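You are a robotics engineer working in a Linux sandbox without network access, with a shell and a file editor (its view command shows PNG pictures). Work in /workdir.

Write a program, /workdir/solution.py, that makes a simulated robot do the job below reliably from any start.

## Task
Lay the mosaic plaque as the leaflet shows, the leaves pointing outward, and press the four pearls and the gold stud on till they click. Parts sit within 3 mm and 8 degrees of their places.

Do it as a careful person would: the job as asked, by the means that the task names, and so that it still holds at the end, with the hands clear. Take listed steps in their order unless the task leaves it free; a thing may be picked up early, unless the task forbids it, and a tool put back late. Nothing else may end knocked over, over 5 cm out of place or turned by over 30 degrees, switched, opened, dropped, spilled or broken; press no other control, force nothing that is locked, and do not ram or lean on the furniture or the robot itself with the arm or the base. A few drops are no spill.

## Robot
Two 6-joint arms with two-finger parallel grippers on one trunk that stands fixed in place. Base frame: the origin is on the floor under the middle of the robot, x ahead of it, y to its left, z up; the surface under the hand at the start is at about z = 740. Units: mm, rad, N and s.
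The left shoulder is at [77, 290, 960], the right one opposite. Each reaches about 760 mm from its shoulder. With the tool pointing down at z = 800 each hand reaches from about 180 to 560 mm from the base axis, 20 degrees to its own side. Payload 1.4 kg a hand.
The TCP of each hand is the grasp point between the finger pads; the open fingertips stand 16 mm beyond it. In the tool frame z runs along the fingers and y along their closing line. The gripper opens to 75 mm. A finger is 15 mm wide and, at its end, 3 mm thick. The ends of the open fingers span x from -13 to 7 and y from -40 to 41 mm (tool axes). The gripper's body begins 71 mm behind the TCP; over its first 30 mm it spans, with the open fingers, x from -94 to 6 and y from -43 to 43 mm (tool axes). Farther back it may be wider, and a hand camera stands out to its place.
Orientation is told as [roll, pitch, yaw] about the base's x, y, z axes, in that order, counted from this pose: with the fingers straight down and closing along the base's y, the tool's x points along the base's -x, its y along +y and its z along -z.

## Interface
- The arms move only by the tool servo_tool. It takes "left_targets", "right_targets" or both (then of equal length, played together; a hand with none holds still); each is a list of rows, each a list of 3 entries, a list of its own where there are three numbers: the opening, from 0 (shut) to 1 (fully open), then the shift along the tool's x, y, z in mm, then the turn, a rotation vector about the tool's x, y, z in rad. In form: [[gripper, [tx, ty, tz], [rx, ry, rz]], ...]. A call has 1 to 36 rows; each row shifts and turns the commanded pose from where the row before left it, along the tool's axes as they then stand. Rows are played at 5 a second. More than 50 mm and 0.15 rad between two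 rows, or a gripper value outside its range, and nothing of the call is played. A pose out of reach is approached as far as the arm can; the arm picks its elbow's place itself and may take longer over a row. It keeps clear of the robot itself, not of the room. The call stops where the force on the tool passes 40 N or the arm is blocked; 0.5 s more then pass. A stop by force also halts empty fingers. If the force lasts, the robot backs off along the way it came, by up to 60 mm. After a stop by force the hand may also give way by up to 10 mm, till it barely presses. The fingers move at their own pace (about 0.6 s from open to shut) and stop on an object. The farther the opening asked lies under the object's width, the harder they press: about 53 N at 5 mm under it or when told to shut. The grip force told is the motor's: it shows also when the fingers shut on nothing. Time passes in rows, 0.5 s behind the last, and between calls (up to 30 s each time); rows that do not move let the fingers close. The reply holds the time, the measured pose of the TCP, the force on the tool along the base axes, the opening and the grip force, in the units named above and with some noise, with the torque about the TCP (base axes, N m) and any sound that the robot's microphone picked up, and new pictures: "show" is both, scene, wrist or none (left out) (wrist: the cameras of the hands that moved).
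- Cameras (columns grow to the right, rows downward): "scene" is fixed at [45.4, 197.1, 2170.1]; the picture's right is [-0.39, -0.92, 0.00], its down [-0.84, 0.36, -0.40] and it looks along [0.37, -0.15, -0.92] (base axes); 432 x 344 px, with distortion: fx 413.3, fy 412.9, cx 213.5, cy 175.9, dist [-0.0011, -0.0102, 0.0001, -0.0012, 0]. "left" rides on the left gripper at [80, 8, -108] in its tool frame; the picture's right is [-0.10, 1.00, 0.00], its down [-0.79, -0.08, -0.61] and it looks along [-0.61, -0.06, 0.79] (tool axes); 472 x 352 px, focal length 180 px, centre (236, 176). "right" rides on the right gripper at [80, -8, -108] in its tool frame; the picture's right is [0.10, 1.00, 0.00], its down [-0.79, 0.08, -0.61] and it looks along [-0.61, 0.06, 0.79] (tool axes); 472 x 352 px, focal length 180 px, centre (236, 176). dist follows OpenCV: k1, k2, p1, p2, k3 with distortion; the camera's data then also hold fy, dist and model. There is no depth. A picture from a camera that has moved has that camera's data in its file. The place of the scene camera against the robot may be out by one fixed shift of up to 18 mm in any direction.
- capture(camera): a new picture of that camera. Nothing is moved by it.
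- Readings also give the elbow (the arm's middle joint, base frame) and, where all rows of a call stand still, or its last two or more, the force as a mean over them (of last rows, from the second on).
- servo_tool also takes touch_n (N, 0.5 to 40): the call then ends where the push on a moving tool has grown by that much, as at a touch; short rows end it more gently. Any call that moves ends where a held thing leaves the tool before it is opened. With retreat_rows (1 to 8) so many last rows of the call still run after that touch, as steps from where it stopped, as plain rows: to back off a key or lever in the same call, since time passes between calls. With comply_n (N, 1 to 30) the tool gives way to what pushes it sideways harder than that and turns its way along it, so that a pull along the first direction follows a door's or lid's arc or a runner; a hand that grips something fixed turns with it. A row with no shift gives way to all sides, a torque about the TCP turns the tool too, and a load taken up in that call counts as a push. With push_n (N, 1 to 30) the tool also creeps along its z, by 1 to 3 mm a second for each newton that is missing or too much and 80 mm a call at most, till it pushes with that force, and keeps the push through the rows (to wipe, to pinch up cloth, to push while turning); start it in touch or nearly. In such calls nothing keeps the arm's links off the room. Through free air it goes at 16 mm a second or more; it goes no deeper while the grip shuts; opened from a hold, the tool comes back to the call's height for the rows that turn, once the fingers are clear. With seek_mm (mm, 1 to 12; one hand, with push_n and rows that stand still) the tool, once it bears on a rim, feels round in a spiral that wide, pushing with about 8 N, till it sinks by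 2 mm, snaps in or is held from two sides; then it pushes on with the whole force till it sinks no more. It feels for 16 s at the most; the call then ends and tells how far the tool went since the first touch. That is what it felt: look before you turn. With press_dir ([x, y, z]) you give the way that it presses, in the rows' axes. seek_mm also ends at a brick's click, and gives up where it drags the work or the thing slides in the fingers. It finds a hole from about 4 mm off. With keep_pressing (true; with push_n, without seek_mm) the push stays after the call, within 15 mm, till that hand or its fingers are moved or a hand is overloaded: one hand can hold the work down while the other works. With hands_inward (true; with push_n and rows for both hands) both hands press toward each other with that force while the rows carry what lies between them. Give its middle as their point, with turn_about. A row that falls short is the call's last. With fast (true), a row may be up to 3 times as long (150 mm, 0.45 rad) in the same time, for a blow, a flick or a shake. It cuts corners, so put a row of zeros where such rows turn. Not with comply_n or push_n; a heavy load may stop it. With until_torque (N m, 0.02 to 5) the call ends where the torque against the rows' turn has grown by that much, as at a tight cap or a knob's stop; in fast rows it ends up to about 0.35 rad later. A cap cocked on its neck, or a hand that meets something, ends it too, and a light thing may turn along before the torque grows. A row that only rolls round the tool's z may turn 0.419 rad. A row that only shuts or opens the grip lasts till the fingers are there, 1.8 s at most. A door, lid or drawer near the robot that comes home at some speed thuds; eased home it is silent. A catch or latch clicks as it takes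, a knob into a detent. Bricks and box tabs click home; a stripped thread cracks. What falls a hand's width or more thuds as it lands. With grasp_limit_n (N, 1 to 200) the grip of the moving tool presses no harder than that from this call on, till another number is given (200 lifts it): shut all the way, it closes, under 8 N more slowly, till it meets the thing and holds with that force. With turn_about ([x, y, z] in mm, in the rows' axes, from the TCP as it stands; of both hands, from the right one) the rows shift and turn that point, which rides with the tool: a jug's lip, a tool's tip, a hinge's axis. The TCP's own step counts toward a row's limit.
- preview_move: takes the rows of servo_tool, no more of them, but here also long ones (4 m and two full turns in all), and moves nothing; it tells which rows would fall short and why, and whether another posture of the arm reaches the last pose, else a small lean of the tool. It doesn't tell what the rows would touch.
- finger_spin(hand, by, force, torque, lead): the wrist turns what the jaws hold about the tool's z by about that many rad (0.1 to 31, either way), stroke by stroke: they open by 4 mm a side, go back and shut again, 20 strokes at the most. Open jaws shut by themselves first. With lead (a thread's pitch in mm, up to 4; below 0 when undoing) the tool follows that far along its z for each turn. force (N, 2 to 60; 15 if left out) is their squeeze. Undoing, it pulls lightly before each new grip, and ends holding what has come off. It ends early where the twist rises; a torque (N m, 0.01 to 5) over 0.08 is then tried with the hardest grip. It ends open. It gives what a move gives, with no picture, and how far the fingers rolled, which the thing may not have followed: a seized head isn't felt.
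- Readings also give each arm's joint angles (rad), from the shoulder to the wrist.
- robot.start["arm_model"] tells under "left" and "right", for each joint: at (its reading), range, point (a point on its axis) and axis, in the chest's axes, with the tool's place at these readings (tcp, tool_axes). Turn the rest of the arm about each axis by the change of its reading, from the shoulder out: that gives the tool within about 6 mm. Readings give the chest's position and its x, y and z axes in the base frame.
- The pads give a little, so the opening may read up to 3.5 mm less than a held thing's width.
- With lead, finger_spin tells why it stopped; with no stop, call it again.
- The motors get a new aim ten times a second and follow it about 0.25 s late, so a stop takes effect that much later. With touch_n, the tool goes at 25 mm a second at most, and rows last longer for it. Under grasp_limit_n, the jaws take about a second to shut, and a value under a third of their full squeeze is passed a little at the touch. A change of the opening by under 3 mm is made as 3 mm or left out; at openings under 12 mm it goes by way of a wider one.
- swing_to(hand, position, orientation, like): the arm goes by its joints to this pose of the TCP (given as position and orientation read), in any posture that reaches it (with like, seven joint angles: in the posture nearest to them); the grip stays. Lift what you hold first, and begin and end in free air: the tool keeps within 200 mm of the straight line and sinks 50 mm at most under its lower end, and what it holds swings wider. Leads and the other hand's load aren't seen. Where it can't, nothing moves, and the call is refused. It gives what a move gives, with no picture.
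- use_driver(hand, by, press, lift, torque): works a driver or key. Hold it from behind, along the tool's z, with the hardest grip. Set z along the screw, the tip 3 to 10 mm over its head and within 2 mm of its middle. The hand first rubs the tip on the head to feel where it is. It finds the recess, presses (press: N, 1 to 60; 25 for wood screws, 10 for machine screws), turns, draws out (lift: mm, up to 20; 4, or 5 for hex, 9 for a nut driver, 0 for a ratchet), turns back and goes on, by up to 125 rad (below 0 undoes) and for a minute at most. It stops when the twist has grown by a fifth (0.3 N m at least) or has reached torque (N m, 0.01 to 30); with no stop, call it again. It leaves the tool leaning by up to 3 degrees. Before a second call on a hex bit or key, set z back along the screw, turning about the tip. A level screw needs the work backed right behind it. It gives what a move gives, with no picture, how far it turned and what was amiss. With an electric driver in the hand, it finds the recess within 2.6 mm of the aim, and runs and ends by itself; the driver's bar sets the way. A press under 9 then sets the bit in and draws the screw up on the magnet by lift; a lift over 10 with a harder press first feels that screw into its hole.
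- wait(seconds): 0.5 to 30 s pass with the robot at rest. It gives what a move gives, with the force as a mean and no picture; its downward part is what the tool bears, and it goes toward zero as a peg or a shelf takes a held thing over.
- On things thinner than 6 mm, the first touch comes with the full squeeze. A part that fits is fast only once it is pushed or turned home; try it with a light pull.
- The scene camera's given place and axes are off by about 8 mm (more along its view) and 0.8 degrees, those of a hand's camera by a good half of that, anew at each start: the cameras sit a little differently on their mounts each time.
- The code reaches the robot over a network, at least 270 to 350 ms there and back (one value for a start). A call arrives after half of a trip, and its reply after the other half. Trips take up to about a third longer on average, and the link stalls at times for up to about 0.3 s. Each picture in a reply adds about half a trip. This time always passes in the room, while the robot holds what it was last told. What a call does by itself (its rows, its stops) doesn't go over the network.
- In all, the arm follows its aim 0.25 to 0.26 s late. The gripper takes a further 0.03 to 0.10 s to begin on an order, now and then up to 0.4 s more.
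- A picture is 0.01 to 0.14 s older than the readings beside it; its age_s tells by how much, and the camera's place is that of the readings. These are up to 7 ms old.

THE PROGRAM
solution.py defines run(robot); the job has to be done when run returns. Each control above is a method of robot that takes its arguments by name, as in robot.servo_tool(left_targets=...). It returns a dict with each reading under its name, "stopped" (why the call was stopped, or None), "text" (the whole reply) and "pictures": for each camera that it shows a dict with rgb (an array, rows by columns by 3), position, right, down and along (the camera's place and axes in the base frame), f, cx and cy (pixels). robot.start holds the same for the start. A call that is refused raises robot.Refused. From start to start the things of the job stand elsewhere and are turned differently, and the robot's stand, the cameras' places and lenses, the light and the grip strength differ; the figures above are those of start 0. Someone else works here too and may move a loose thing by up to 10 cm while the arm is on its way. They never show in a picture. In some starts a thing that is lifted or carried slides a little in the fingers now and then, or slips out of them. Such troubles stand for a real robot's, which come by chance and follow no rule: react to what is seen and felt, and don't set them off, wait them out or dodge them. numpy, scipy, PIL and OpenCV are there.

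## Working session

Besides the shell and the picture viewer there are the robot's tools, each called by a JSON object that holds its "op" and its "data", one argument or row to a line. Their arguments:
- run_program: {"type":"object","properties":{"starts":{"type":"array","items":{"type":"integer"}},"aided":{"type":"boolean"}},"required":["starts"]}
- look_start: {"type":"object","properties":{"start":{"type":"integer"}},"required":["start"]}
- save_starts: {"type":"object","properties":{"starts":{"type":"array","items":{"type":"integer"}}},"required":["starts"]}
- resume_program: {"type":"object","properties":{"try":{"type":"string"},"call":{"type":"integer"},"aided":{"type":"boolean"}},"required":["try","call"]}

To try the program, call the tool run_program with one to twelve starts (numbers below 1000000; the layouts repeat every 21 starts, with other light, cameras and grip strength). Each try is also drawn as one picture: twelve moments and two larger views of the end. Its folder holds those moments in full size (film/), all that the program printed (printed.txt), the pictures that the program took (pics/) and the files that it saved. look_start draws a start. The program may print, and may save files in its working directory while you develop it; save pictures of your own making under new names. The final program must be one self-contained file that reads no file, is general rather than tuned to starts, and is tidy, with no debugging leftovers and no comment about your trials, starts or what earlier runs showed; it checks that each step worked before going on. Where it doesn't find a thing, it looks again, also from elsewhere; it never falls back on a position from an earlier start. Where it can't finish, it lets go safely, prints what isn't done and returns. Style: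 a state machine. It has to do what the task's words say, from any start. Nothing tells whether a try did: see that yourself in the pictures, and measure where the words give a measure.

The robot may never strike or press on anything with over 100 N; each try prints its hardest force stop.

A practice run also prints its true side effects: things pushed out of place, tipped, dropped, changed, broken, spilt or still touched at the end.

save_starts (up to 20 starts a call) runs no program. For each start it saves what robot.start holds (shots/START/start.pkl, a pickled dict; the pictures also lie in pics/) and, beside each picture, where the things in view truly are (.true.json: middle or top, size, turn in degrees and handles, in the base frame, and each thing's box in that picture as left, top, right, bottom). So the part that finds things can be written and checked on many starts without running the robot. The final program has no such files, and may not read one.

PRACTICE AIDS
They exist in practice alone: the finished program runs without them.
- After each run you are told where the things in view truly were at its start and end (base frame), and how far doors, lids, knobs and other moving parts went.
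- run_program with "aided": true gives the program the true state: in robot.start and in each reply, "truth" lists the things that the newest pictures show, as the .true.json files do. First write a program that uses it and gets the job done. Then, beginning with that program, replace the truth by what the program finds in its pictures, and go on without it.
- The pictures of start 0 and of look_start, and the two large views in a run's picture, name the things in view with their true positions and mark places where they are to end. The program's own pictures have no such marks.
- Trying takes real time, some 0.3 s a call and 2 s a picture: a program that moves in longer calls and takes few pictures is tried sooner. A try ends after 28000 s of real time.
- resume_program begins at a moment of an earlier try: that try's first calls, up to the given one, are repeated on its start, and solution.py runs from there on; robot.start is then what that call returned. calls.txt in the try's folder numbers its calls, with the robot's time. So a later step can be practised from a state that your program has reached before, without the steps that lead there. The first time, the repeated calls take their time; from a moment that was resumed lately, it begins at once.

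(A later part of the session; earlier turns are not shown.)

{"op": "run_program", "data": {
  "starts": [14,29,2,1,3,18]
}}

```text
start 14: the program ran to its end; ended at 1373 s after 272 calls; force stops 1, the hardest at 40 N; side effects: none; picture: runs/028_start14/film.png
truly, at the start (base frame, mm): plaque base middle [501.0, 28.0, 755.0], turned -8.0 degrees; mosaic lattice middle [595.0, 290.0, 762.0], turned -90.0 degrees; daisy tile middle [527.0, -217.0, 756.0], turned 7.0 degrees; daisy tile middle [386.0, -290.0, 748.0], turned -106.0 degrees; daisy tile middle [591.0, -321.0, 756.0], turned -3.0 degrees; daisy tile middle [593.0, -151.0, 756.0], turned -7.0 degrees; leaf tile middle [461.0, -151.0, 756.0], turned -178.0 degrees; leaf tile middle [527.0, -349.0, 756.0], turned -92.0 degrees; leaf tile middle [688.0, -370.0, 756.0], turned 12.0 degrees; leaf tile middle [659.0, -217.0, 756.0], turned -95.0 degrees; clover tile middle [332.0, -172.0, 748.0], turned 87.0 degrees; clover tile middle [413.0, -360.0, 753.0], turned 174.0 degrees; clover tile middle [527.0, -151.0, 756.0], turned -84.0 degrees; clover tile middle [593.0, -217.0, 756.0], turned 180.0 degrees; pegged tile middle [527.0, -283.0, 760.0], turned -91.0 degrees; corner pearl middle [458.0, 368.0, 755.0], turned 180.0 degrees
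truly, at the end (base frame, mm): plaque base middle [501.0, 28.0, 755.0], turned -8.0 degrees; mosaic lattice middle [501.0, 28.0, 760.0], turned -98.0 degrees; daisy tile middle [468.0, 3.0, 766.0], turned 82.0 degrees; daisy tile middle [535.0, 53.0, 766.0], turned -8.0 degrees; daisy tile middle [476.0, 62.0, 766.0], turned 82.0 degrees; daisy tile middle [527.0, -6.0, 766.0], turned -8.0 degrees; leaf tile middle [493.0, -31.0, 766.0], turned 172.0 degrees; leaf tile middle [560.0, 19.0, 766.0], turned -98.0 degrees; leaf tile middle [443.0, 37.0, 766.0], turned 82.0 degrees; leaf tile middle [510.0, 87.0, 766.0], turned -8.0 degrees; clover tile middle [568.0, 79.0, 766.0], turned 82.0 degrees; clover tile middle [451.0, 96.0, 766.0], turned 172.0 degrees; clover tile middle [434.0, -22.0, 766.0], turned -98.0 degrees; clover tile middle [552.0, -39.0, 766.0], turned 172.0 degrees; pegged tile middle [501.0, 28.0, 770.0], turned -98.0 degrees; corner pearl middle [595.0, 97.0, 771.0], turned 154.0 degrees
carry: injected drop
set_down: injected drop
set_down: injected drop
insert: the daisy seems to have slipped
The plaque is laid.
calls 272 views 194 cpu 128

start 29: the program ran to its end; ended at 2560 s after 500 calls; force stops 0; side effects: none; picture: runs/028_start29/film.png
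truly, at the start (base frame, mm): plaque base middle [451.0, 148.0, 755.0], turned -8.0 degrees; mosaic lattice middle [545.0, 390.0, 762.0], turned -90.0 degrees; daisy tile middle [477.0, -117.0, 756.0], turned 7.0 degrees; daisy tile middle [338.0, -244.0, 748.0], turned -25.0 degrees; daisy tile middle [543.0, -249.0, 756.0], turned 8.0 degrees; daisy tile middle [543.0, -51.0, 756.0], turned -7.0 degrees; leaf tile middle [244.0, -68.0, 748.0], turned 65.0 degrees; leaf tile middle [477.0, -249.0, 756.0], turned -92.0 degrees; leaf tile middle [543.0, -183.0, 756.0], turned -85.0 degrees; leaf tile middle [609.0, -117.0, 756.0], turned -95.0 degrees; clover tile middle [406.0, -81.0, 756.0], turned -180.0 degrees; clover tile middle [411.0, -249.0, 756.0], turned -179.0 degrees; clover tile middle [427.0, -11.0, 755.0], turned 167.0 degrees; clover tile middle [543.0, -117.0, 756.0], turned 180.0 degrees; pegged tile middle [634.0, -254.0, 760.0], turned 62.0 degrees; corner pearl middle [429.0, 467.0, 755.0], turned 46.0 degrees
truly, at the end (base frame, mm): plaque base middle [450.0, 147.0, 755.0], turned -7.0 degrees; mosaic lattice middle [450.0, 147.0, 760.0], turned 173.0 degrees; daisy tile middle [483.0, 173.0, 766.0], turned 83.0 degrees; daisy tile middle [424.0, 180.0, 766.0], turned 83.0 degrees; daisy tile middle [417.0, 121.0, 766.0], turned 83.0 degrees; daisy tile middle [476.0, 114.0, 766.0], turned -7.0 degrees; leaf tile middle [443.0, 88.0, 766.0], turned 173.0 degrees; leaf tile middle [509.0, 140.0, 766.0], turned -97.0 degrees; leaf tile middle [391.0, 154.0, 766.0], turned 83.0 degrees; leaf tile middle [457.0, 206.0, 766.0], turned -7.0 degrees; clover tile middle [516.0, 199.0, 766.0], turned 173.0 degrees; clover tile middle [398.0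, 213.0, 766.0], turned 173.0 degrees; clover tile middle [502.0, 81.0, 766.0], turned 173.0 degrees; clover tile middle [384.0, 95.0, 766.0], turned 173.0 degrees; pegged tile middle [451.0, 148.0, 770.0], turned 83.0 degrees; corner pearl middle [541.0, 219.0, 771.0], turned -142.0 degrees
carry: injected drop
carry: injected drop
set_down: injected drop
approach: the pearl is not where it was
approach: the pearl is not where it was
approach: the pearl is not where it was
grasp: the pearl has gone out of sight
grasp: the fingers do not get down beside the pearl
approach: the pearl is not where it was
grasp: the fingers do not get down beside the pearl
grasp: the fingers do not get down beside the pearl
grasp: the fingers do not get down beside the pearl
grasp: the fingers do not get down beside the pearl
grasp: the fingers do not get down beside the pearl
grasp: the pearl has gone out of sight
grasp: the pearl has gone out of sight
carry: the right arm stopped: out of reach
carry: the right arm stopped: out of reach
The plaque is laid.
calls 500 views 354 cpu 243

start 2: the program ran to its end; ended at 1604 s after 316 calls; force stops 0; side effects: none; picture: runs/028_start2/film.png
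truly, at the start (base frame, mm): plaque base middle [407.0, 136.0, 755.0], turned 102.0 degrees; mosaic lattice middle [545.0, 390.0, 762.0], turned -90.0 degrees; daisy tile middle [477.0, -117.0, 756.0], turned 7.0 degrees; daisy tile middle [411.0, -183.0, 756.0], turned 0.0 degrees; daisy tile middle [596.0, -265.0, 756.0], turned -4.0 degrees; daisy tile middle [543.0, -51.0, 756.0], turned -7.0 degrees; leaf tile middle [368.0, -43.0, 754.0], turned -149.0 degrees; leaf tile middle [493.0, -257.0, 756.0], turned -83.0 degrees; leaf tile middle [543.0, -183.0, 756.0], turned -85.0 degrees; leaf tile middle [624.0, -109.0, 756.0], turned -164.0 degrees; clover tile middle [275.0, -126.0, 748.0], turned -139.0 degrees; clover tile middle [411.0, -249.0, 756.0], turned -179.0 degrees; clover tile middle [477.0, -51.0, 756.0], turned -84.0 degrees; clover tile middle [543.0, -117.0, 756.0], turned 180.0 degrees; pegged tile middle [629.0, -187.0, 760.0], turned 104.0 degrees; corner pearl middle [428.0, 454.0, 755.0], turned -165.0 degrees
truly, at the end (base frame, mm): plaque base middle [407.0, 135.0, 755.0], turned 102.0 degrees; mosaic lattice middle [407.0, 136.0, 760.0], turned -168.0 degrees; daisy tile middle [384.0, 100.0, 766.0], turned 12.0 degrees; daisy tile middle [430.0, 171.0, 766.0], turned 102.0 degrees; daisy tile middle [371.0, 159.0, 766.0], turned 12.0 degrees; daisy tile middle [442.0, 113.0, 766.0], turned 12.0 degrees; leaf tile middle [349.0, 123.0, 766.0], turned 102.0 degrees; leaf tile middle [465.0, 148.0, 766.0], turned -78.0 degrees; leaf tile middle [394.0, 194.0, 766.0], turned 12.0 degrees; leaf tile middle [419.0, 78.0, 766.0], turned -168.0 degrees; clover tile middle [336.0, 182.0, 766.0], turned 12.0 degrees; clover tile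 middle [361.0, 65.0, 766.0], turned -168.0 degrees; clover tile middle [452.0, 206.0, 766.0], turned -78.0 degrees; clover tile middle [477.0, 90.0, 766.0], turned -168.0 degrees; pegged tile middle [407.0, 136.0, 770.0], turned 102.0 degrees; corner pearl middle [470.0, 233.0, 771.0], turned 162.0 degrees
grasp: the grasp missed the pearl
set_down: injected drop
carry: injected drop
approach: the pearl is not where it was
set_down: injected drop
grasp: the leaf has gone out of sight
The plaque is laid.
calls 316 views 235 cpu 150

start 1: the program ran to its end; ended at 1731 s after 350 calls; force stops 0; side effects: none; picture: runs/028_start1/film.png
truly, at the start (base frame, mm): plaque base middle [507.0, 74.0, 755.0], turned -93.0 degrees; mosaic lattice middle [593.0, 345.0, 762.0], turned -83.0 degrees; daisy tile middle [527.0, -167.0, 756.0], turned 7.0 degrees; daisy tile middle [415.0, -307.0, 753.0], turned 145.0 degrees; daisy tile middle [673.0, -270.0, 756.0], turned -114.0 degrees; daisy tile middle [593.0, -101.0, 756.0], turned -7.0 degrees; leaf tile middle [363.0, -144.0, 748.0], turned 61.0 degrees; leaf tile middle [527.0, -299.0, 756.0], turned -92.0 degrees; leaf tile middle [593.0, -233.0, 756.0], turned -85.0 degrees; leaf tile middle [669.0, -126.0, 756.0], turned -109.0 degrees; clover tile middle [461.0, -167.0, 756.0], turned -84.0 degrees; clover tile middle [350.0, -229.0, 748.0], turned 16.0 degrees; clover tile middle [527.0, -101.0, 756.0], turned -84.0 degrees; clover tile middle [593.0, -167.0, 756.0], turned 180.0 degrees; pegged tile middle [527.0, -233.0, 760.0], turned -91.0 degrees; corner pearl middle [447.0, 405.0, 755.0], turned -173.0 degrees
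truly, at the end (base frame, mm): plaque base middle [506.0, 74.0, 755.0], turned -93.0 degrees; mosaic lattice middle [506.0, 73.0, 760.0], turned -93.0 degrees; daisy tile middle [475.0, 46.0, 766.0], turned -4.0 degrees; daisy tile middle [538.0, 102.0, 766.0], turned -94.0 degrees; daisy tile middle [478.0, 105.0, 766.0], turned -94.0 degrees; daisy tile middle [534.0, 42.0, 766.0], turned -3.0 degrees; leaf tile middle [503.0, 14.0, 766.0], turned 176.0 degrees; leaf tile middle [447.0, 78.0, 766.0], turned 87.0 degrees; leaf tile middle [510.0, 133.0, 766.0], turned -4.0 degrees; leaf tile middle [566.0, 70.0, 766.0], turned -94.0 degrees; clover tile middle [451.0, 137.0, 766.0], turned -93.0 degrees; clover tile middle [569.0, 129.0, 766.0], turned 86.0 degrees; clover tile middle [443.0, 18.0, 766.0], turned -94.0 degrees; clover tile middle [562.0, 11.0, 766.0], turned 177.0 degrees; pegged tile middle [507.0, 73.0, 770.0], turned -94.0 degrees; corner pearl middle [430.0, 161.0, 771.0], turned 147.0 degrees
carry: injected drop
carry: injected drop
carry: injected drop
The plaque is laid.
calls 350 views 257 cpu 166

start 3: the program ran to its end; ended at 1828 s after 354 calls; force stops 0; side effects: none; picture: runs/028_start3/film.png
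truly, at the start (base frame, mm): plaque base middle [444.0, 200.0, 755.0], turned -87.0 degrees; mosaic lattice middle [545.0, 440.0, 762.0], turned -90.0 degrees; daisy tile middle [477.0, -67.0, 756.0], turned 7.0 degrees; daisy tile middle [293.0, -147.0, 748.0], turned 170.0 degrees; daisy tile middle [536.0, -221.0, 756.0], turned -9.0 degrees; daisy tile middle [564.0, 33.0, 756.0], turned -103.0 degrees; leaf tile middle [411.0, -1.0, 756.0], turned -178.0 degrees; leaf tile middle [651.0, -210.0, 754.0], turned -133.0 degrees; leaf tile middle [543.0, -133.0, 756.0], turned -85.0 degrees; leaf tile middle [609.0, -67.0, 756.0], turned -95.0 degrees; clover tile middle [261.0, 30.0, 748.0], turned 101.0 degrees; clover tile middle [366.0, -224.0, 754.0], turned -165.0 degrees; clover tile middle [477.0, -1.0, 756.0], turned -84.0 degrees; clover tile middle [543.0, -67.0, 756.0], turned 180.0 degrees; pegged tile middle [477.0, -133.0, 760.0], turned -91.0 degrees; corner pearl middle [406.0, 502.0, 755.0], turned 121.0 degrees
truly, at the end (base frame, mm): plaque base middle [444.0, 200.0, 755.0], turned -87.0 degrees; mosaic lattice middle [444.0, 200.0, 760.0], turned -177.0 degrees; daisy tile middle [472.0, 231.0, 766.0], turned 3.0 degrees; daisy tile middle [413.0, 228.0, 766.0], turned -87.0 degrees; daisy tile middle [416.0, 168.0, 766.0], turned 93.0 degrees; daisy tile middle [475.0, 172.0, 766.0], turned -87.0 degrees; leaf tile middle [503.0, 203.0, 766.0], turned -87.0 degrees; leaf tile middle [447.0, 140.0, 766.0], turned -177.0 degrees; leaf tile middle [385.0, 196.0, 766.0], turned 93.0 degrees; leaf tile middle [441.0, 259.0, 766.0], turned 3.0 degrees; clover tile middle [381.0, 256.0, 766.0], turned 3.0 degrees; clover tile middle [500.0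, 262.0, 766.0], turned -177.0 degrees; clover tile middle [507.0, 144.0, 766.0], turned -87.0 degrees; clover tile middle [388.0, 137.0, 766.0], turned -177.0 degrees; pegged tile middle [443.0, 200.0, 770.0], turned -87.0 degrees; corner pearl middle [531.0, 122.0, 771.0], turned 5.0 degrees
carry: injected drop
carry: injected drop
carry: injected drop
approach: the daisy is not where it was
The plaque is laid.
calls 354 views 254 cpu 172

start 18: the program ran to its end; ended at 2012 s after 387 calls; force stops 0; side effects: none; picture: runs/028_start18/film.png
truly, at the start (base frame, mm): plaque base middle [461.0, 48.0, 755.0], turned -3.0 degrees; mosaic lattice middle [590.0, 287.0, 762.0], turned -89.0 degrees; daisy tile middle [527.0, -217.0, 756.0], turned 7.0 degrees; daisy tile middle [444.0, -245.0, 756.0], turned -163.0 degrees; daisy tile middle [607.0, -374.0, 756.0], turned 15.0 degrees; daisy tile middle [603.0, -126.0, 756.0], turned 124.0 degrees; leaf tile middle [461.0, -151.0, 756.0], turned -178.0 degrees; leaf tile middle [527.0, -349.0, 756.0], turned -92.0 degrees; leaf tile middle [705.0, -288.0, 753.0], turned 154.0 degrees; leaf tile middle [659.0, -217.0, 756.0], turned -95.0 degrees; clover tile middle [355.0, -129.0, 748.0], turned -34.0 degrees; clover tile middle [391.0, -369.0, 748.0], turned -170.0 degrees; clover tile middle [527.0, -151.0, 756.0], turned -84.0 degrees; clover tile middle [593.0, -217.0, 756.0], turned 180.0 degrees; pegged tile middle [527.0, -283.0, 760.0], turned -91.0 degrees; corner pearl middle [468.0, 373.0, 755.0], turned 49.0 degrees
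truly, at the end (base frame, mm): plaque base middle [461.0, 47.0, 755.0], turned -3.0 degrees; mosaic lattice middle [461.0, 47.0, 760.0], turned -93.0 degrees; daisy tile middle [489.0, 16.0, 766.0], turned -3.0 degrees; daisy tile middle [430.0, 19.0, 766.0], turned -93.0 degrees; daisy tile middle [492.0, 76.0, 766.0], turned 87.0 degrees; daisy tile middle [433.0, 78.0, 766.0], turned 177.0 degrees; leaf tile middle [458.0, -12.0, 766.0], turned 177.0 degrees; leaf tile middle [520.0, 45.0, 766.0], turned -93.0 degrees; leaf tile middle [401.0, 50.0, 766.0], turned 87.0 degrees; leaf tile middle [464.0, 107.0, 766.0], turned -3.0 degrees; clover tile middle [523.0, 104.0, 766.0], turned -3.0 degrees; clover tile middle [399.0, -10.0, 766.0], turned -93.0 degrees; clover tile middle [517.0, -15.0, 766.0], turned -93.0 degrees; clover tile middle [404.0, 109.0, 766.0], turned 177.0 degrees; pegged tile middle [460.0, 47.0, 770.0], turned -93.0 degrees; corner pearl middle [375.0, -31.0, 771.0], turned 85.0 degrees
insert: the pearl does not go in
carry: injected drop
approach: the pearl is not where it was
approach: the pearl is not where it was
set_down: injected drop
set_down: injected drop
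The plaque is laid.
calls 387 views 277 cpu 183
```

```bash
cd /workdir; ls; cat build.sh; wc -l src/*.py; ls runs 2>/dev/null | tail -20
```

```text
__pycache__
build.sh
dev
exp
g.pkl
held.pkl
pics
runs
shots
solution.py
src
src_v23
src_v25
src_v26
start0
truth.txt
v
#!/bin/sh
# usage: build.sh [extra files]
cat src/a_math.py src/b_shape.py src/b2_parts.py src/c_fit.py src/d_kin.py src/e_world.py src/f_arm.py src/g_*.py $(ls src/[h-z]_*.py 2>/dev/null) "$@" > solution.py
python3 -m py_compile solution.py
    77 src/a_math.py
   118 src/b2_parts.py
   105 src/b_shape.py
   264 src/c_fit.py
    61 src/d_kin.py
   211 src/e_world.py
   190 src/f_arm.py
   170 src/g_find.py
   247 src/h_scout.py
   209 src/i_plan.py
   569 src/j_job.py
  2221 total
026_start0
026_start14
026_start18
026_start2
026_start22
026_start5
026_start7
026_start9
027_start14
027_start2
027_start22
027_start29
027_start5
027_start7
028_start1
028_start14
028_start18
028_start2
028_start29
028_start3
```

```bash
cd /workdir; cat src/a_math.py src/b_shape.py src/b2_parts.py
```

```text
import copy

import cv2
import numpy as np
from scipy.spatial.transform import Rotation

cv2.setNumThreads(1)

# ---------------------------------------------------------------------------
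# Poses: 4 x 4 matrices, in mm and rad
# ---------------------------------------------------------------------------

UP = np.array([0.0, 0.0, 1.0])
DOWN_AXES = np.diag([-1.0, 1.0, -1.0])
HEADINGS = np.arange(32) * np.pi / 16


def rotation(vector):
    return cv2.Rodrigues(np.asarray(vector, float))[0]


def rotation_vector(matrix):
    return Rotation.from_matrix(matrix[:3, :3]).as_rotvec()


def pose(position=(0, 0, 0), axes=np.eye(3)):
    result = np.eye(4)
    result[:3, :3], result[:3, 3] = axes, position
    return result


def flat_pose(x, y, z, yaw=0.0):
    return pose((x, y, z), rotation(UP * yaw))


def step_pose(step):
    """The pose of a small step: three shifts, then a rotation vector."""
    return pose(step[:3], rotation(step[3:6]))


def pose_step(transform):
    return np.r_[transform[:3, 3], rotation_vector(transform)]


def inverse(transform):
    return pose(-transform[:3, :3].T @ transform[:3, 3], transform[:3, :3].T)


def apply(transform, points):
    return np.asarray(points, float) @ transform[:3, :3].T + transform[:3, 3]


def apply_each(transforms, points):
    return points @ np.swapaxes(transforms[..., :3, :3], -1, -2) + transforms[..., None, :3, 3]


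def yaw_of(transform):
    return np.arctan2(transform[1, 0], transform[0, 0])


def tilt_of(transform):
    return np.arccos(np.clip(transform[2, 2], -1, 1))


def wrap(angle, period=2 * np.pi):
    return (angle + period / 2) % period - period / 2


def unit(vector):
    return vector / (np.linalg.norm(vector, axis=-1, keepdims=True) + 1e-12)


def twist_map(place):
    """The matrix that turns a small step in a pose's axes into a shift and a turn about the origin."""
    result = np.kron(np.eye(2), place[:3, :3])
    result[:3, 3:] = np.cross(place[:3, 3], place[:3, :3].T).T
    return result

# ---------------------------------------------------------------------------
# Shapes of the parts
# ---------------------------------------------------------------------------

class Shape:
    """Coloured faces, with points along their edges for matching against a picture."""

    def __init__(self, spacing, wall_shade=0.6):
        self.spacing, self.wall_shade = spacing, wall_shade
        self.vertices, self.faces, self.paints = [], [], {}
        self.emphasis, self.gloss = np.eye(3, dtype=np.float32), 0.0

    def tones(self, light):
        """Colours as they are compared; on a glossy part the hue tells more than the brightness."""
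        return light * (150 / (light.mean(-1, keepdims=True) + 10)) ** self.gloss @ self.emphasis

    def face(self, outlines, normal, colour, layer, surface=None):
        """Faces of one surface blend into each other; higher layers hide lower ones."""
        loops = []
        for outline in outlines:
            loops.append(len(self.vertices) + np.arange(len(outline)))
            self.vertices.extend(outline)
        rise = int(round(2.4 * normal[2]))
        sector = int(round(np.arctan2(normal[1], normal[0]) / (np.pi / 4))) % 8 if normal[2] < 0.95 else -1
        shade = self.wall_shade + (1 - self.wall_shade) * max(rise, 0) / 2
        paint = self.paints.setdefault((colour, sector, rise), (len(self.paints), np.array(colour) * shade))[0]
        self.faces.append((loops, normal, paint, layer, surface or ("own", len(self.faces))))

    def decal(self, outlines, z, colour, layer):
        self.face([np.c_[o, np.full(len(o), z)] for o in outlines], UP, colour, layer)

    def prism(self, outlines, bottom, top, colour, layer, top_layer=None):
        """The first outline is the outer one, the others are holes; all run anticlockwise."""
        for index, outline in enumerate(outlines):
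            surface = ("wall", len(self.faces))
            for a, b in zip(outline, np.roll(outline, -1, 0)):
                normal = unit(np.array([b[1] - a[1], a[0] - b[0], 0])) * (-1 if index else 1)
                self.face([[(*a, bottom), (*b, bottom), (*b, top), (*a, top)]], normal, colour, layer, surface)
        self.decal(outlines, top, colour, top_layer or layer + 1)

    def lathe(self, profile, colour, layer, centre=(0, 0), sides=20):
        """A round body, from (radius, height) pairs that run from its foot to its top."""
        surface = ("lathe", len(self.faces))
        ring = circle(1, sides)
        for (r0, z0), (r1, z1) in zip(profile, profile[1:]):
            for a, b in zip(ring, np.roll(ring, -1, 0)):
                normal = unit(np.r_[unit(a + b) * (z1 - z0), r0 - r1])
                corners = [(*(centre + a * r0), z0), (*(centre + b * r0), z0),
                           (*(centre + b * r1), z1), (*(centre + a * r1), z1)]
                self.face([corners], normal, colour, layer, surface)

    def finish(self):
        self.vertices = np.array(self.vertices, float)
        self.middle = (self.vertices.min(0) + self.vertices.max(0)) / 2
        self.radius = np.linalg.norm(self.vertices - self.middle, axis=1).max()
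        self.loops = [f[0] for f in self.faces]
        self.normals = np.array([f[1] for f in self.faces])
        self.paint = np.array([f[2] for f in self.faces])
        self.layer = np.array([f[3] for f in self.faces])
        surfaces = {}
        self.surface = np.array([surfaces.setdefault(f[4], len(surfaces)) for f in self.faces])
        self.middles = np.array([self.vertices[loops[0]].mean(0) for loops in self.loops])
        self.colours = np.array([colour for _, colour in self.paints.values()])
        edges = np.array([(a, b, face) for face, loops in enumerate(self.loops)
                          for loop in loops for a, b in zip(loop, np.roll(loop, -1))])
        spans = self.vertices[edges[:, 1]] - self.vertices[edges[:, 0]]
        lengths = np.linalg.norm(spans, axis=1)
        counts = np.ceil(lengths / self.spacing - 1e-6).astype(int)
        owner = np.repeat(np.arange(len(edges)), counts)
        share = np.concatenate([(np.arange(n) + 0.5) / n for n in counts if n])
        self.edge_ends, self.edge_share = edges[owner, :2], share
        self.edge_points = self.vertices[edges[owner, 0]] + spans[owner] * share[:, None]
        self.edge_spans = spans[owner] / counts[owner, None]
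        self.edge_face = edges[owner, 2]
        return self


def circle(radius, sides=20):
    angles = np.arange(sides) * 2 * np.pi / sides
    return radius * np.c_[np.cos(angles), np.sin(angles)]


def square(side):
    return side / 2 * np.array([(1.0, 1), (-1, 1), (-1, -1), (1, -1)])


def diamond(side):
    return circle(side / np.sqrt(2), 4)


def quarter_turns(outline):
    return [np.asarray(outline, float) @ rotation(UP * k * np.pi / 2)[:2, :2].T for k in range(4)]


def flower(petals, reach, radius, steps):
    """The outline of overlapping round petals whose middles lie at the given reach."""
    half = np.pi / petals
    notch = reach * np.cos(half) + np.sqrt(radius ** 2 - (reach * np.sin(half)) ** 2)
    spread = np.arctan2(notch * np.sin(half), notch * np.cos(half) - reach)
    arc = np.linspace(-spread, spread, steps + 1)[:-1]
    petal = reach + radius * np.exp(1j * arc)
    points = np.concatenate([petal * np.exp(2j * half * k) for k in range(petals)])
    return np.c_[points.real, points.imag]



TABLE = 740.0
BOARD = 8.0
BASE_HEIGHT, BASE_SIDE = 18.0, 203.0
PEG_REACH, PEG_RADIUS, PEG_HEIGHT = 82.0, 2.4, 12.0
LATTICE_SIDE, LATTICE_HEIGHT = 184.0, 5.0
CELL_STEP, CELL_SIDE = 29.7, 34.85
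TILE_SIDE, PLATE_HEIGHT, KNOB_HEIGHT = 34.0, 4.6, 15.9
CAP_RADII, CAP_SHOULDER, CAP_HEIGHT, HOLE_RADIUS = {"pearl": 8.0, "stud": 9.6}, 10.0, 15.2, 2.65
CAP_MIDDLE = CAP_HEIGHT / 2 * UP
# A cap rests on its foot, on its wall, on the flank of its dome, or on the top of it; it topples at the brinks between.
CAP_TILTS, CAP_BRINKS = np.radians([0, 90, 121, 180]), np.radians([48, 103, 135])

TILE_COLOURS = {"pegged": ((220, 105, 85), (245, 210, 185)), "daisy": ((215, 190, 70), (238, 238, 215)),
                "leaf": ((65, 150, 140), (160, 215, 170)), "clover": ((150, 110, 185), (228, 210, 235))}
CAP_COLOURS = {"pearl": (200, 195, 185), "stud": (175, 130, 40)}
CELLS = {"pegged": np.zeros((1, 2)), "daisy": square(2 * CELL_STEP),
         "leaf": circle(2 * CELL_STEP, 4), "clover": square(4 * CELL_STEP)}
PEGS = square(2 * PEG_REACH)
PLATES = ("base", "lattice")


def add_peg(shape, centre, bottom, top):
    profile = [(PEG_RADIUS, bottom), (PEG_RADIUS, top - 1), (PEG_RADIUS - 1, top), (0, top)]
    shape.lathe(profile, CAP_COLOURS["stud"], 8, centre, 10)


def base_shape(pegs_from):
    """The base has its origin on its top face; all other parts have theirs on their underside."""
    shape = Shape(2.5)
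    shape.prism([square(BASE_SIDE)], -14.4, 0, (205, 90, 125), -2)
    for centre in PEGS:
        add_peg(shape, centre, pegs_from, PEG_HEIGHT)
    return shape.finish()


def lattice_shape():
    holes = [diamond(CELL_SIDE) + centre for centres in CELLS.values() for centre in centres]
    tip, frame = 3 * CELL_STEP - CELL_SIDE / np.sqrt(2), 85.9
    for y in (-CELL_STEP, CELL_STEP):
        holes += quarter_turns([(tip, y), (frame, y - frame + tip), (frame, y + frame - tip)])
    notch = np.array([(frame, 67.6), (frame, 75.6), (82, 74.5), (78, 75.5)])
    holes += quarter_turns(notch) + quarter_turns(notch[::-1, ::-1])
    holes += [circle(3, 12) + centre for centre in PEGS]
    corner = LATTICE_SIDE / 2 - 3 + circle(3, 12)[:4]
    shape = Shape(2.5, 0.4)
    shape.prism([np.concatenate(quarter_turns(corner))] + holes, 0, LATTICE_HEIGHT, (235, 233, 220), 0, 4)
    return shape.finish()


def leaf_outline():
    """The leaf points along +x."""
    half = np.array([(18, 0), (12, 3.2), (6, 5.9), (2, 7.4), (-3, 7.9), (-7, 7.05), (-10, 5.7), (-13, 2.5), (-15.2, 0)])
    return np.r_[half, half[-2:0:-1] * (1, -1)]


KNOBS = {"pegged": circle(9.9), "daisy": flower(8, 6.7, 3.35, 4), "leaf": leaf_outline(), "clover": flower(4, 5.05, 5.1, 7)}


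def tile_shape(kind, plate_from=0):
    plate, knob = TILE_COLOURS[kind]
    shape = Shape(1.2)
    if plate_from < PLATE_HEIGHT:
        shape.prism([diamond(TILE_SIDE)], plate_from, PLATE_HEIGHT, plate, 1)
    else:
        shape.decal([diamond(TILE_SIDE)], PLATE_HEIGHT, plate, 2)
    shape.decal([diamond(30.75), diamond(28.35)], PLATE_HEIGHT, tuple(np.add(knob, 1)), 3)
    shape.prism([KNOBS[kind]], PLATE_HEIGHT, KNOB_HEIGHT, knob, 5)
    if kind == "pegged":
        add_peg(shape, (0, 0), KNOB_HEIGHT, KNOB_HEIGHT + 7)
    elif kind == "daisy":
        shape.decal([circle(3.55, 12)], KNOB_HEIGHT, (225, 150, 45), 7)
    elif kind == "clover":
        shape.decal([circle(2.2, 10)], KNOB_HEIGHT, plate, 7)
    else:
        vein = np.array([(-0.55, 0), (4.85, -4.85), (5.4, -4.3), (0.55, 0), (5.4, 4.3), (4.85, 4.85)])
        for outline in [square(1) * (27.3, 0.8) + (0.45, 0)] + [vein + (x, 0) for x in (-9, -4, 1)]:
            shape.decal([outline], KNOB_HEIGHT, (90, 140, 110), 7)
    return shape.finish()


def cap_shape(kind):
    shape, radius = Shape(1.2, 0.75), CAP_RADII[kind]
    dome = [(radius * np.cos(a), CAP_SHOULDER + (CAP_HEIGHT - CAP_SHOULDER) * np.sin(a) ** 1.7)
            for a in np.radians([0, 25, 45, 67, 90])]
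    shape.lathe([(0, 0), (radius, 0)] + dome, CAP_COLOURS[kind], 9, sides=24)
    shape.face([np.c_[circle(HOLE_RADIUS, 12), np.zeros(12)]], -UP, (35, 28, 20), 10)
    hue = unit(np.array(CAP_COLOURS[kind]) ** 1.5)
    shape.gloss, shape.emphasis = 0.65, (2.5 * np.eye(3) - 1.7 * np.outer(hue, hue)).astype(np.float32)
    return shape.finish()


SHAPES = {"base": base_shape(0), "lattice": lattice_shape(),
          **{kind: tile_shape(kind) for kind in TILE_COLOURS}, **{kind: cap_shape(kind) for kind in CAP_COLOURS}}
COVERED_BASE = base_shape(LATTICE_HEIGHT)
TILE_TOPS = {kind: tile_shape(kind, PLATE_HEIGHT) for kind in TILE_COLOURS}

# Cross sections of a finger in tool axes: z, the near and the far x, the outer and the inner y beyond the gap.
FINGER_SECTIONS = ((16, 6.35, -4.37, 2.66, 0), (5, 6.68, -15.27, 4.37, 0.1), (-11.76, 7.11, -29.88, 7.09, 0.92),
                   (-35, 7.47, -50.84, 16.56, 2.39), (-62, 8.0, -81.3, 27.1, 3.5))


def finger_rings(gap):
    return np.array([[[(x, side * (gap / 2 + y), z) for x, y in ((near, inner), (near, outer), (far, outer), (far, inner))]
                      for z, near, far, outer, inner in FINGER_SECTIONS] for side in (-1, 1)])


def finger_shape(gap):
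    shape = Shape(1.5, 1.0)
    for rings in finger_rings(gap):
        for a, b in zip(rings, rings[1:]):
            for k in range(4):
                corners = np.array([a[k - 1], a[k], b[k], b[k - 1]])
                normal = unit(np.cross(corners[2] - corners[0], corners[3] - corners[1]))
                normal *= np.sign(normal @ (corners.mean(0) - (a + b).mean(0) / 2))
                shape.face([corners], normal, (45, 43, 40), 0, "finger")
    return shape.finish()
```

```bash
cd /workdir; cat src/c_fit.py src/d_kin.py
```

```text
# ---------------------------------------------------------------------------
# Fitting shapes to a picture
# ---------------------------------------------------------------------------

GAMMA = 1.5
BLUR = 0.8
NEAR = 15.0


def linear_light(rgb):
    return 160 * (rgb / 160) ** GAMMA


class View:
    """A hand camera's picture, with the camera's pose and a mask of what the hand hides."""

    def __init__(self, picture, camera, tint=1.0):
        self.rgb = (np.asarray(picture["rgb"]) / tint).astype(np.float32)
        self.light = linear_light(self.rgb)
        self.focal = float(picture["f"])
        self.centre = np.array([picture["cx"], picture["cy"]]) - 0.5
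        self.size = np.array(self.rgb.shape[1::-1])
        self.camera = camera
        self.hidden = np.zeros(self.rgb.shape[:2], np.uint8)

    def pixels(self, local):
        return local[..., :2] / np.maximum(local[..., 2:], 1e-3) * self.focal + self.centre

    def project(self, points):
        return self.pixels(apply(inverse(self.camera), points))

    def rays(self, pixels):
        flat = (np.asarray(pixels, float) - self.centre) / self.focal
        return np.concatenate([flat, np.ones(flat.shape[:-1] + (1,))], -1) @ self.camera[:3, :3].T

    def on_plane(self, pixels, z):
        rays = self.rays(pixels)
        return self.camera[:3, 3] + rays * (z - self.camera[2, 3]) / np.minimum(rays[..., 2:], -1e-3)

    def shows(self, points, margin=3):
        local = apply(inverse(self.camera), np.atleast_2d(points))
        pixels = self.pixels(local)
        inside = (local[:, 2] > NEAR) & np.all((pixels > margin) & (pixels < self.size - 1 - margin), 1)
        at = np.clip(np.round(pixels), 0, self.size - 1).astype(int)
        return inside & (self.hidden[at[:, 1], at[:, 0]] == 0)


def clip_near(loop):
    kept = []
    for a, b in zip(loop, np.roll(loop, -1, 0)):
        if a[2] >= NEAR:
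            kept.append(a)
        if (a[2] >= NEAR) != (b[2] >= NEAR):
            kept.append(a + (b - a) * (NEAR - a[2]) / (b[2] - a[2]))
    return np.array(kept).reshape(-1, 3)


class Sketch:
    """An enlarged drawing of a part of the picture that tells which face lies at each point."""

    def __init__(self, view, bodies, low, high):
        self.low = low
        self.zoom = float(np.clip(1100 / np.sqrt(np.prod(high - low)), 3, 12))
        self.image = np.zeros((np.ceil((high - low) * self.zoom).astype(int) + 1)[::-1], np.uint16)
        queue, outlines, first_paint, first_surface, colours = [], [], 1, 1, [np.zeros((1, 3))]
        for index, (shape, place, rank) in enumerate(bodies):
            relative = inverse(view.camera) @ place
            local = apply(relative, shape.vertices)
            flat = self.fixed(view.pixels(local))
            outlines.append((local, flat, local[:, 2].min() < NEAR))
            sight = shape.middles - inverse(relative)[:3, 3]
            distance = np.linalg.norm(sight, axis=1)
            for face in np.flatnonzero(np.sum(sight * shape.normals, 1) < 0):
                queue.append((rank, shape.layer[face], -distance[face], index, face,
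                              first_paint + shape.paint[face], first_surface + shape.surface[face]))
            first_paint += len(shape.colours)
            first_surface += shape.surface.max() + 1
            colours.append(shape.colours)
        queue.sort()
        self.number = [np.zeros(len(body[0].loops), int) for body in bodies]
        for number, (_, _, _, index, face, _, _) in enumerate(queue, 1):
            self.number[index][face] = number
            local, flat, close = outlines[index]
            loops = bodies[index][0].loops[face]
            if close:
                loops = [self.fixed(view.pixels(clip_near(local[loop]))) for loop in loops]
            else:
                loops = [flat[loop] for loop in loops]
            loops = [loop for loop in loops if len(loop) > 2]
            if loops:
                cv2.fillPoly(self.image, loops, number, shift=3)
        self.body = np.array([-1] + [entry[3] for entry in queue])
        self.paint = np.array([0] + [entry[5] for entry in queue])
        self.surface = np.array([0] + [entry[6] for entry in queue])
        self.colours = linear_light(np.concatenate(colours))

    def fixed(self, pixels):
        return np.round(np.clip((pixels - self.low) * self.zoom, -6e4, 6e4) * 8).astype(np.int32)

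    def faces_at(self, pixels):
        at = np.round((pixels - self.low) * self.zoom).astype(int)
        return self.image[np.clip(at[..., 1], 0, self.image.shape[0] - 1),
                          np.clip(at[..., 0], 0, self.image.shape[1] - 1)]


def without(view, thing):
    """The view with the pixels hidden that a thing covers."""
    sketch = Sketch(view, [(thing.shape, thing.pose, 1)], np.zeros(2), view.size)
    covered = cv2.dilate(cv2.resize(sketch.image, view.size, interpolation=cv2.INTER_NEAREST), np.ones((3, 3), np.uint8))
    view = copy.copy(view)
    view.hidden = view.hidden | (covered > 0)
    return view


def visible_edges(view, bodies, active, margin, most):
    """Edge points of the active bodies that the picture should show, with their normals in it."""
    found = []
    for index in range(active):
        shape, place, _ = bodies[index]
        points = apply(place, shape.edge_points)
        chosen = np.flatnonzero(view.shows(points))
        pixels = view.project(points[chosen])
        along = view.project(points[chosen] + shape.edge_spans[chosen] @ place[:3, :3].T * 0.1) - pixels
        found.append((np.full(len(chosen), index), chosen, points[chosen], pixels, along * 10))
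    body, sample, points, pixels, along = (np.concatenate(part) for part in zip(*found))
    if len(pixels) < 6:
        return None
    sketch = Sketch(view, bodies, pixels.min(0) - margin, pixels.max(0) + margin)
    own = np.concatenate([sketch.number[i][bodies[i][0].edge_face[f[1]]] for i, f in enumerate(found)])
    normals = unit(along[:, ::-1] * (1, -1))
    sides = np.array([sketch.faces_at(pixels + normals * side * 1.6 / sketch.zoom) for side in (-1, 1)])
    inner, outer = sides.max(0), sides.min(0)
    seen = np.flatnonzero((own > 0) & (inner >= own) & (outer < own) & (sketch.surface[inner] == sketch.surface[own])
                          & (sketch.surface[outer] != sketch.surface[own]))
    if len(seen) < 6:
        return None
    run = np.cumsum(np.linalg.norm(along[seen], axis=1))
    seen = seen[np.unique(np.floor(run / max(1.5, run[-1] / most)), return_index=True)[1]]
    return sketch, body[seen], sample[seen], points[seen], pixels[seen], normals[seen]


def match_edges(view, bodies, active, scale, search, most=450):
    """Slide the expected colours across each edge till they match the picture.

    bodies holds (shape, pose, painting rank); edges are taken from the first `active` of them.
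    """
    half, step = 6, 0.5 * scale
    edges = visible_edges(view, bodies, active, 6 * scale, most)
    if edges is None:
        return None
    sketch, body, sample, points, pixels, normals = edges
    count = len(pixels)
    across = np.arange(-half, half + 1) * step
    fine = (np.arange(-44, 44) + 0.5) * step / 4
    spread = np.exp(-0.5 * ((across[:, None] - fine) / np.hypot(BLUR, 0.8 * (scale - 1))) ** 2)
    spread = (spread / spread.sum(1, keepdims=True)).astype(np.float32)
    used, paint = np.unique(np.r_[0, sketch.paint[sketch.faces_at(
        pixels[:, None] + normals[:, None] * fine[:, None])].ravel()], return_inverse=True)
    cover = spread @ np.eye(len(used), dtype=np.float32)[paint[1:].reshape(count, -1)]
    backdrop, cover = cover[..., 0], cover[..., 1:]

    reach = int(np.ceil(search / step))
    line = np.arange(-half - reach, half + reach + 1) * step
    where = (pixels[:, None] + normals[:, None] * line[:, None]).astype(np.float32)
    image = view.light if scale == 1 else cv2.GaussianBlur(view.light, (0, 0), 0.8 * (scale - 1))
    profile = cv2.remap(image, where, None, cv2.INTER_LINEAR, borderMode=cv2.BORDER_REPLICATE)
    profile = bodies[0][0].tones(profile)
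    covered = cv2.remap(view.hidden, where, None, cv2.INTER_NEAREST, borderValue=1)[:, reach:-reach] > 0
    weight = (np.cos(np.linspace(-1.25, 1.25, len(across))) ** 2 * ~covered).astype(np.float32)
    weight /= weight.sum(1, keepdims=True) + 1e-6
    windows = np.lib.stride_tricks.sliding_window_view(profile, len(across), 1)

    def without_backdrop(values):
        share = (weight * backdrop)[:, None] @ values / (np.sum(weight * backdrop ** 2, 1) + 1e-4)[:, None, None]
        return values - backdrop[..., None] * share

    nominal = bodies[0][0].tones(sketch.colours[used[1:]].astype(np.float32))
    colours, trust = nominal, np.ones(count, np.float32)
    design = without_backdrop(cover)
    best = np.full(count, reach)
    for attempt in range(2):
        if attempt or search < 2:
            seen = without_backdrop(windows[np.arange(count), best].transpose(0, 2, 1))
            weighted = (design * (weight * trust[:, None])[..., None]).reshape(-1, len(nominal))
            normal = weighted.T @ design.reshape(-1, len(nominal))
            right = weighted.T @ seen.reshape(-1, 3)
            prior = nominal * np.clip(np.sum(nominal * right, 0) / (np.sum(nominal * (normal @ nominal), 0) + 1), 0.4, 2)
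            hold = 0.1 if search < 2 else 2.0
            colours = np.linalg.solve(normal + hold * np.eye(len(nominal)), right + hold * prior).astype(np.float32)
        expected = design @ colours
        energy = np.einsum("nt,ntc->n", weight, expected ** 2)[:, None]
        power = np.einsum("nsct,nt->ns", windows ** 2, weight)
        behind = np.einsum("nsct,nt->nsc", windows, weight * backdrop)
        agreement = np.einsum("nsct,ntc->ns", windows, expected * weight[..., None])
        stiff = 0.02 * energy + 1
        cost = (power - np.sum(behind ** 2, 2) / (np.sum(weight * backdrop ** 2, 1)[:, None] + 1e-4)
                - (agreement + stiff) ** 2 / (energy + stiff) + stiff)
        contrast = power - np.sum(np.einsum("nsct,nt->nsc", windows, weight) ** 2, 2)
        misfit = (np.maximum(cost, 0) + 40) / (contrast + 40)
        best = np.argmin(misfit + 0.15 * (np.arange(-reach, reach + 1) / reach) ** 2 * (search >= 2), 1)
        best = np.clip(best, 1, 2 * reach - 1)
        before, at, after = (misfit[np.arange(count), best + k] for k in (-1, 0, 1))
        trust = (np.clip(1 - at / 0.7, 0, 1) ** 2).astype(np.float32)
    bend = np.maximum(before + after - 2 * at, 1e-6)
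    offset = (best - reach + np.clip((before - after) / (2 * bend), -1, 1)) * step
    sigma = scale * np.sqrt(0.1 ** 2 + 0.06 * at / bend)
    good = (at < 0.6) & (at <= np.minimum(before, after)) & (covered.mean(1) < 0.3)
    return dict(body=body, sample=sample, points=points, pixels=pixels, normals=normals,
                offset=offset, sigma=sigma, good=good, misfit=at, open=covered.mean(1) < 0.3)


def edge_jacobian(view, place, points, normals):
    """How edge points move along their normals when the body takes a step in its own axes."""
    local = apply(inverse(view.camera), points)
    pull = np.c_[normals, -np.sum(normals * local[:, :2], 1) / local[:, 2]] * view.focal / local[:, 2:]
    pull = pull @ view.camera[:3, :3].T @ place[:3, :3]
    return np.c_[pull, np.cross(apply(inverse(place), points), pull)]


class Fit:
    """A fitted pose, with the picture's information and remaining pull on it, and how well the edges agree."""

    def __init__(self, place, information=np.zeros((6, 6)), pull=np.zeros(6), score=0.0, count=0, misfit=1.0):
        self.pose, self.information, self.pull = place, information, pull
        self.score, self.count, self.misfit = score, count, misfit


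COARSE = ((2, 7), (1.5, 4), (1, 2.5), (1, 1.5), (1, 1.5))
FINE = ((1, 3), (1, 1.5), (1, 1.5))
WIDE = ((4, 22), (4, 14), (3, 9)) + COARSE


def fit_pose(sights, guess, slack, stages=FINE, others=(), rank=1, prior=None):
    """Refine a body's pose in one or more (view, shape) pairs.

    slack holds how far the pose may be off the prior (or the guess), in the body's axes: three shifts
    and three turns, or their covariance. others are (shape, pose, rank) of the things around it.
    """
    place = guess
    prior = guess if prior is None else prior
    stiffness = np.linalg.inv(np.diag(np.square(slack)) if np.ndim(slack) == 1 else slack)
    for scale, search in stages:
        matches = [(view, match_edges(view, [(shape, place, rank), *others], 1, scale, search))
                   for view, shape in sights]
        matches = [(view, m) for view, m in matches if m is not None]
        if not matches:
            return Fit(guess)
        jacobian = np.concatenate([edge_jacobian(view, place, m["points"], m["normals"]) for view, m in matches])
        offset, sigma, good, misfit, exposed = (np.concatenate([m[key] for _, m in matches])
                                                for key in ("offset", "sigma", "good", "misfit", "open"))
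        away = pose_step(inverse(prior) @ place)
        step = np.zeros(6)
        for width in np.geomspace(search, 0.45 * scale, 6):
            rest = offset - jacobian @ step
            weight = good / (1 + (rest / width) ** 2) ** 2 / (2 * sigma) ** 2
            information = jacobian.T @ (jacobian * weight[:, None])
            step = np.linalg.solve(information + stiffness, jacobian.T @ (weight * offset) - stiffness @ away)
        place = place @ step_pose(step)
    agree = good & (np.abs(offset - jacobian @ step) < 0.7)
    total = max(exposed.sum(), 1)
    return Fit(place, information, stiffness @ (away + step), agree.sum() / total, int(agree.sum()),
               np.where(agree, misfit, 0.7)[exposed].sum() / total)



# ---------------------------------------------------------------------------
# The arms' geometry; joints run from the shoulder's turn to the wrist's roll
# ---------------------------------------------------------------------------

JOINT_AXES = np.array([(0, 0, 1.0), (0, 1, 0), (0, 1, 0), (0, 1, 0), (0, 0, 1), (1, 0, 0)])
LINKS = np.array([(20, 0, 0.0), (0, 0, 264), (245, 0, 60), (74, 0, 0), (0, 0, 0), (166.3, 0, -44)])
LINK_MASSES = np.array([0, 1.3, 1.2, 0.45, 0.4, 0.6])
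TOOL_AXES = np.array([(0, 0, 1.0), (0, 1, 0), (-1, 0, 0)])
JOINT_LOW = np.array([-2.5, -1.535, -1.535, -1.535, -1.535, -2.059])
JOINT_HIGH = np.array([2.5, 2.059, 1.483, 1.535, 1.535, 2.059])
SHOULDERS = {"left": np.array([60.0, 300, 960]), "right": np.array([60.0, -300, 960])}


def arm_chain(side, joints):
    """The tool's pose, the joints' places followed by the tool's, and the joints' axes."""
    turn, points, axes = np.eye(3), [SHOULDERS[side]], []
    for angle, axis, link in zip(joints, JOINT_AXES, LINKS):
        turn = turn @ rotation(axis * angle)
        axes.append(turn @ axis)
        points.append(points[-1] + turn @ link)
    return pose(points[-1], turn @ TOOL_AXES), np.array(points), np.array(axes)


def tool_at(side, joints):
    return arm_chain(side, joints)[0]


def joints_for(side, tools):
    """The joint angles for one tool pose or many; the elbow is NaN where the arm is too short."""
    axes = tools[..., :3, :3] @ TOOL_AXES.T
    wrist = tools[..., :3, 3] - axes @ LINKS[5] - SHOULDERS[side]
    turn = np.arctan2(wrist[..., 1], wrist[..., 0])
    ahead = np.stack([np.cos(turn), np.sin(turn), 0 * turn], -1)
    across = np.cross(UP, ahead)
    pointing = axes[..., 0]
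    swing = np.arcsin(np.clip(np.sum(pointing * across, -1), -1, 1))
    pitch = np.arctan2(-pointing[..., 2], np.sum(pointing * ahead, -1))
    hinge = ahead * np.sin(pitch)[..., None] + UP * np.cos(pitch)[..., None]
    roll = np.arctan2(np.sum(hinge * axes[..., 1], -1), np.sum(hinge * axes[..., 2], -1))
    span = np.hypot(wrist[..., 0], wrist[..., 1]) - LINKS[0, 0] + 1j * wrist[..., 2] - LINKS[3, 0] * np.exp(-1j * pitch)
    upper, fore = LINKS[1:3, 0] + 1j * LINKS[1:3, 2]
    cosine = (np.abs(span) ** 2 - abs(upper) ** 2 - abs(fore) ** 2) / (2 * abs(upper * fore))
    elbow = np.arccos(np.where(np.abs(cosine) <= 1, cosine, np.nan)) - np.angle(upper / fore)
    lift = np.angle((upper + fore * np.exp(-1j * elbow)) * np.conj(span))
    return np.stack([turn, lift, elbow, pitch - lift - elbow, swing, roll], -1)


def joint_room(joints):
    """The least angle left to any joint's limit; -1 if out of reach."""
    return np.nan_to_num(np.minimum(joints - JOINT_LOW, JOINT_HIGH - joints).min(-1), nan=-1.0)


def leaning(lean, heading):
    """Tool axes with level jaws, the fingers leaning forward from straight down along the heading."""
    return rotation(UP * heading) @ rotation((0, -lean, 0)) @ DOWN_AXES


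def read_tool(reply, side):
    return pose(reply[side + "_position"], Rotation.from_euler("xyz", reply[side + "_orientation"]).as_matrix() @ DOWN_AXES)
```

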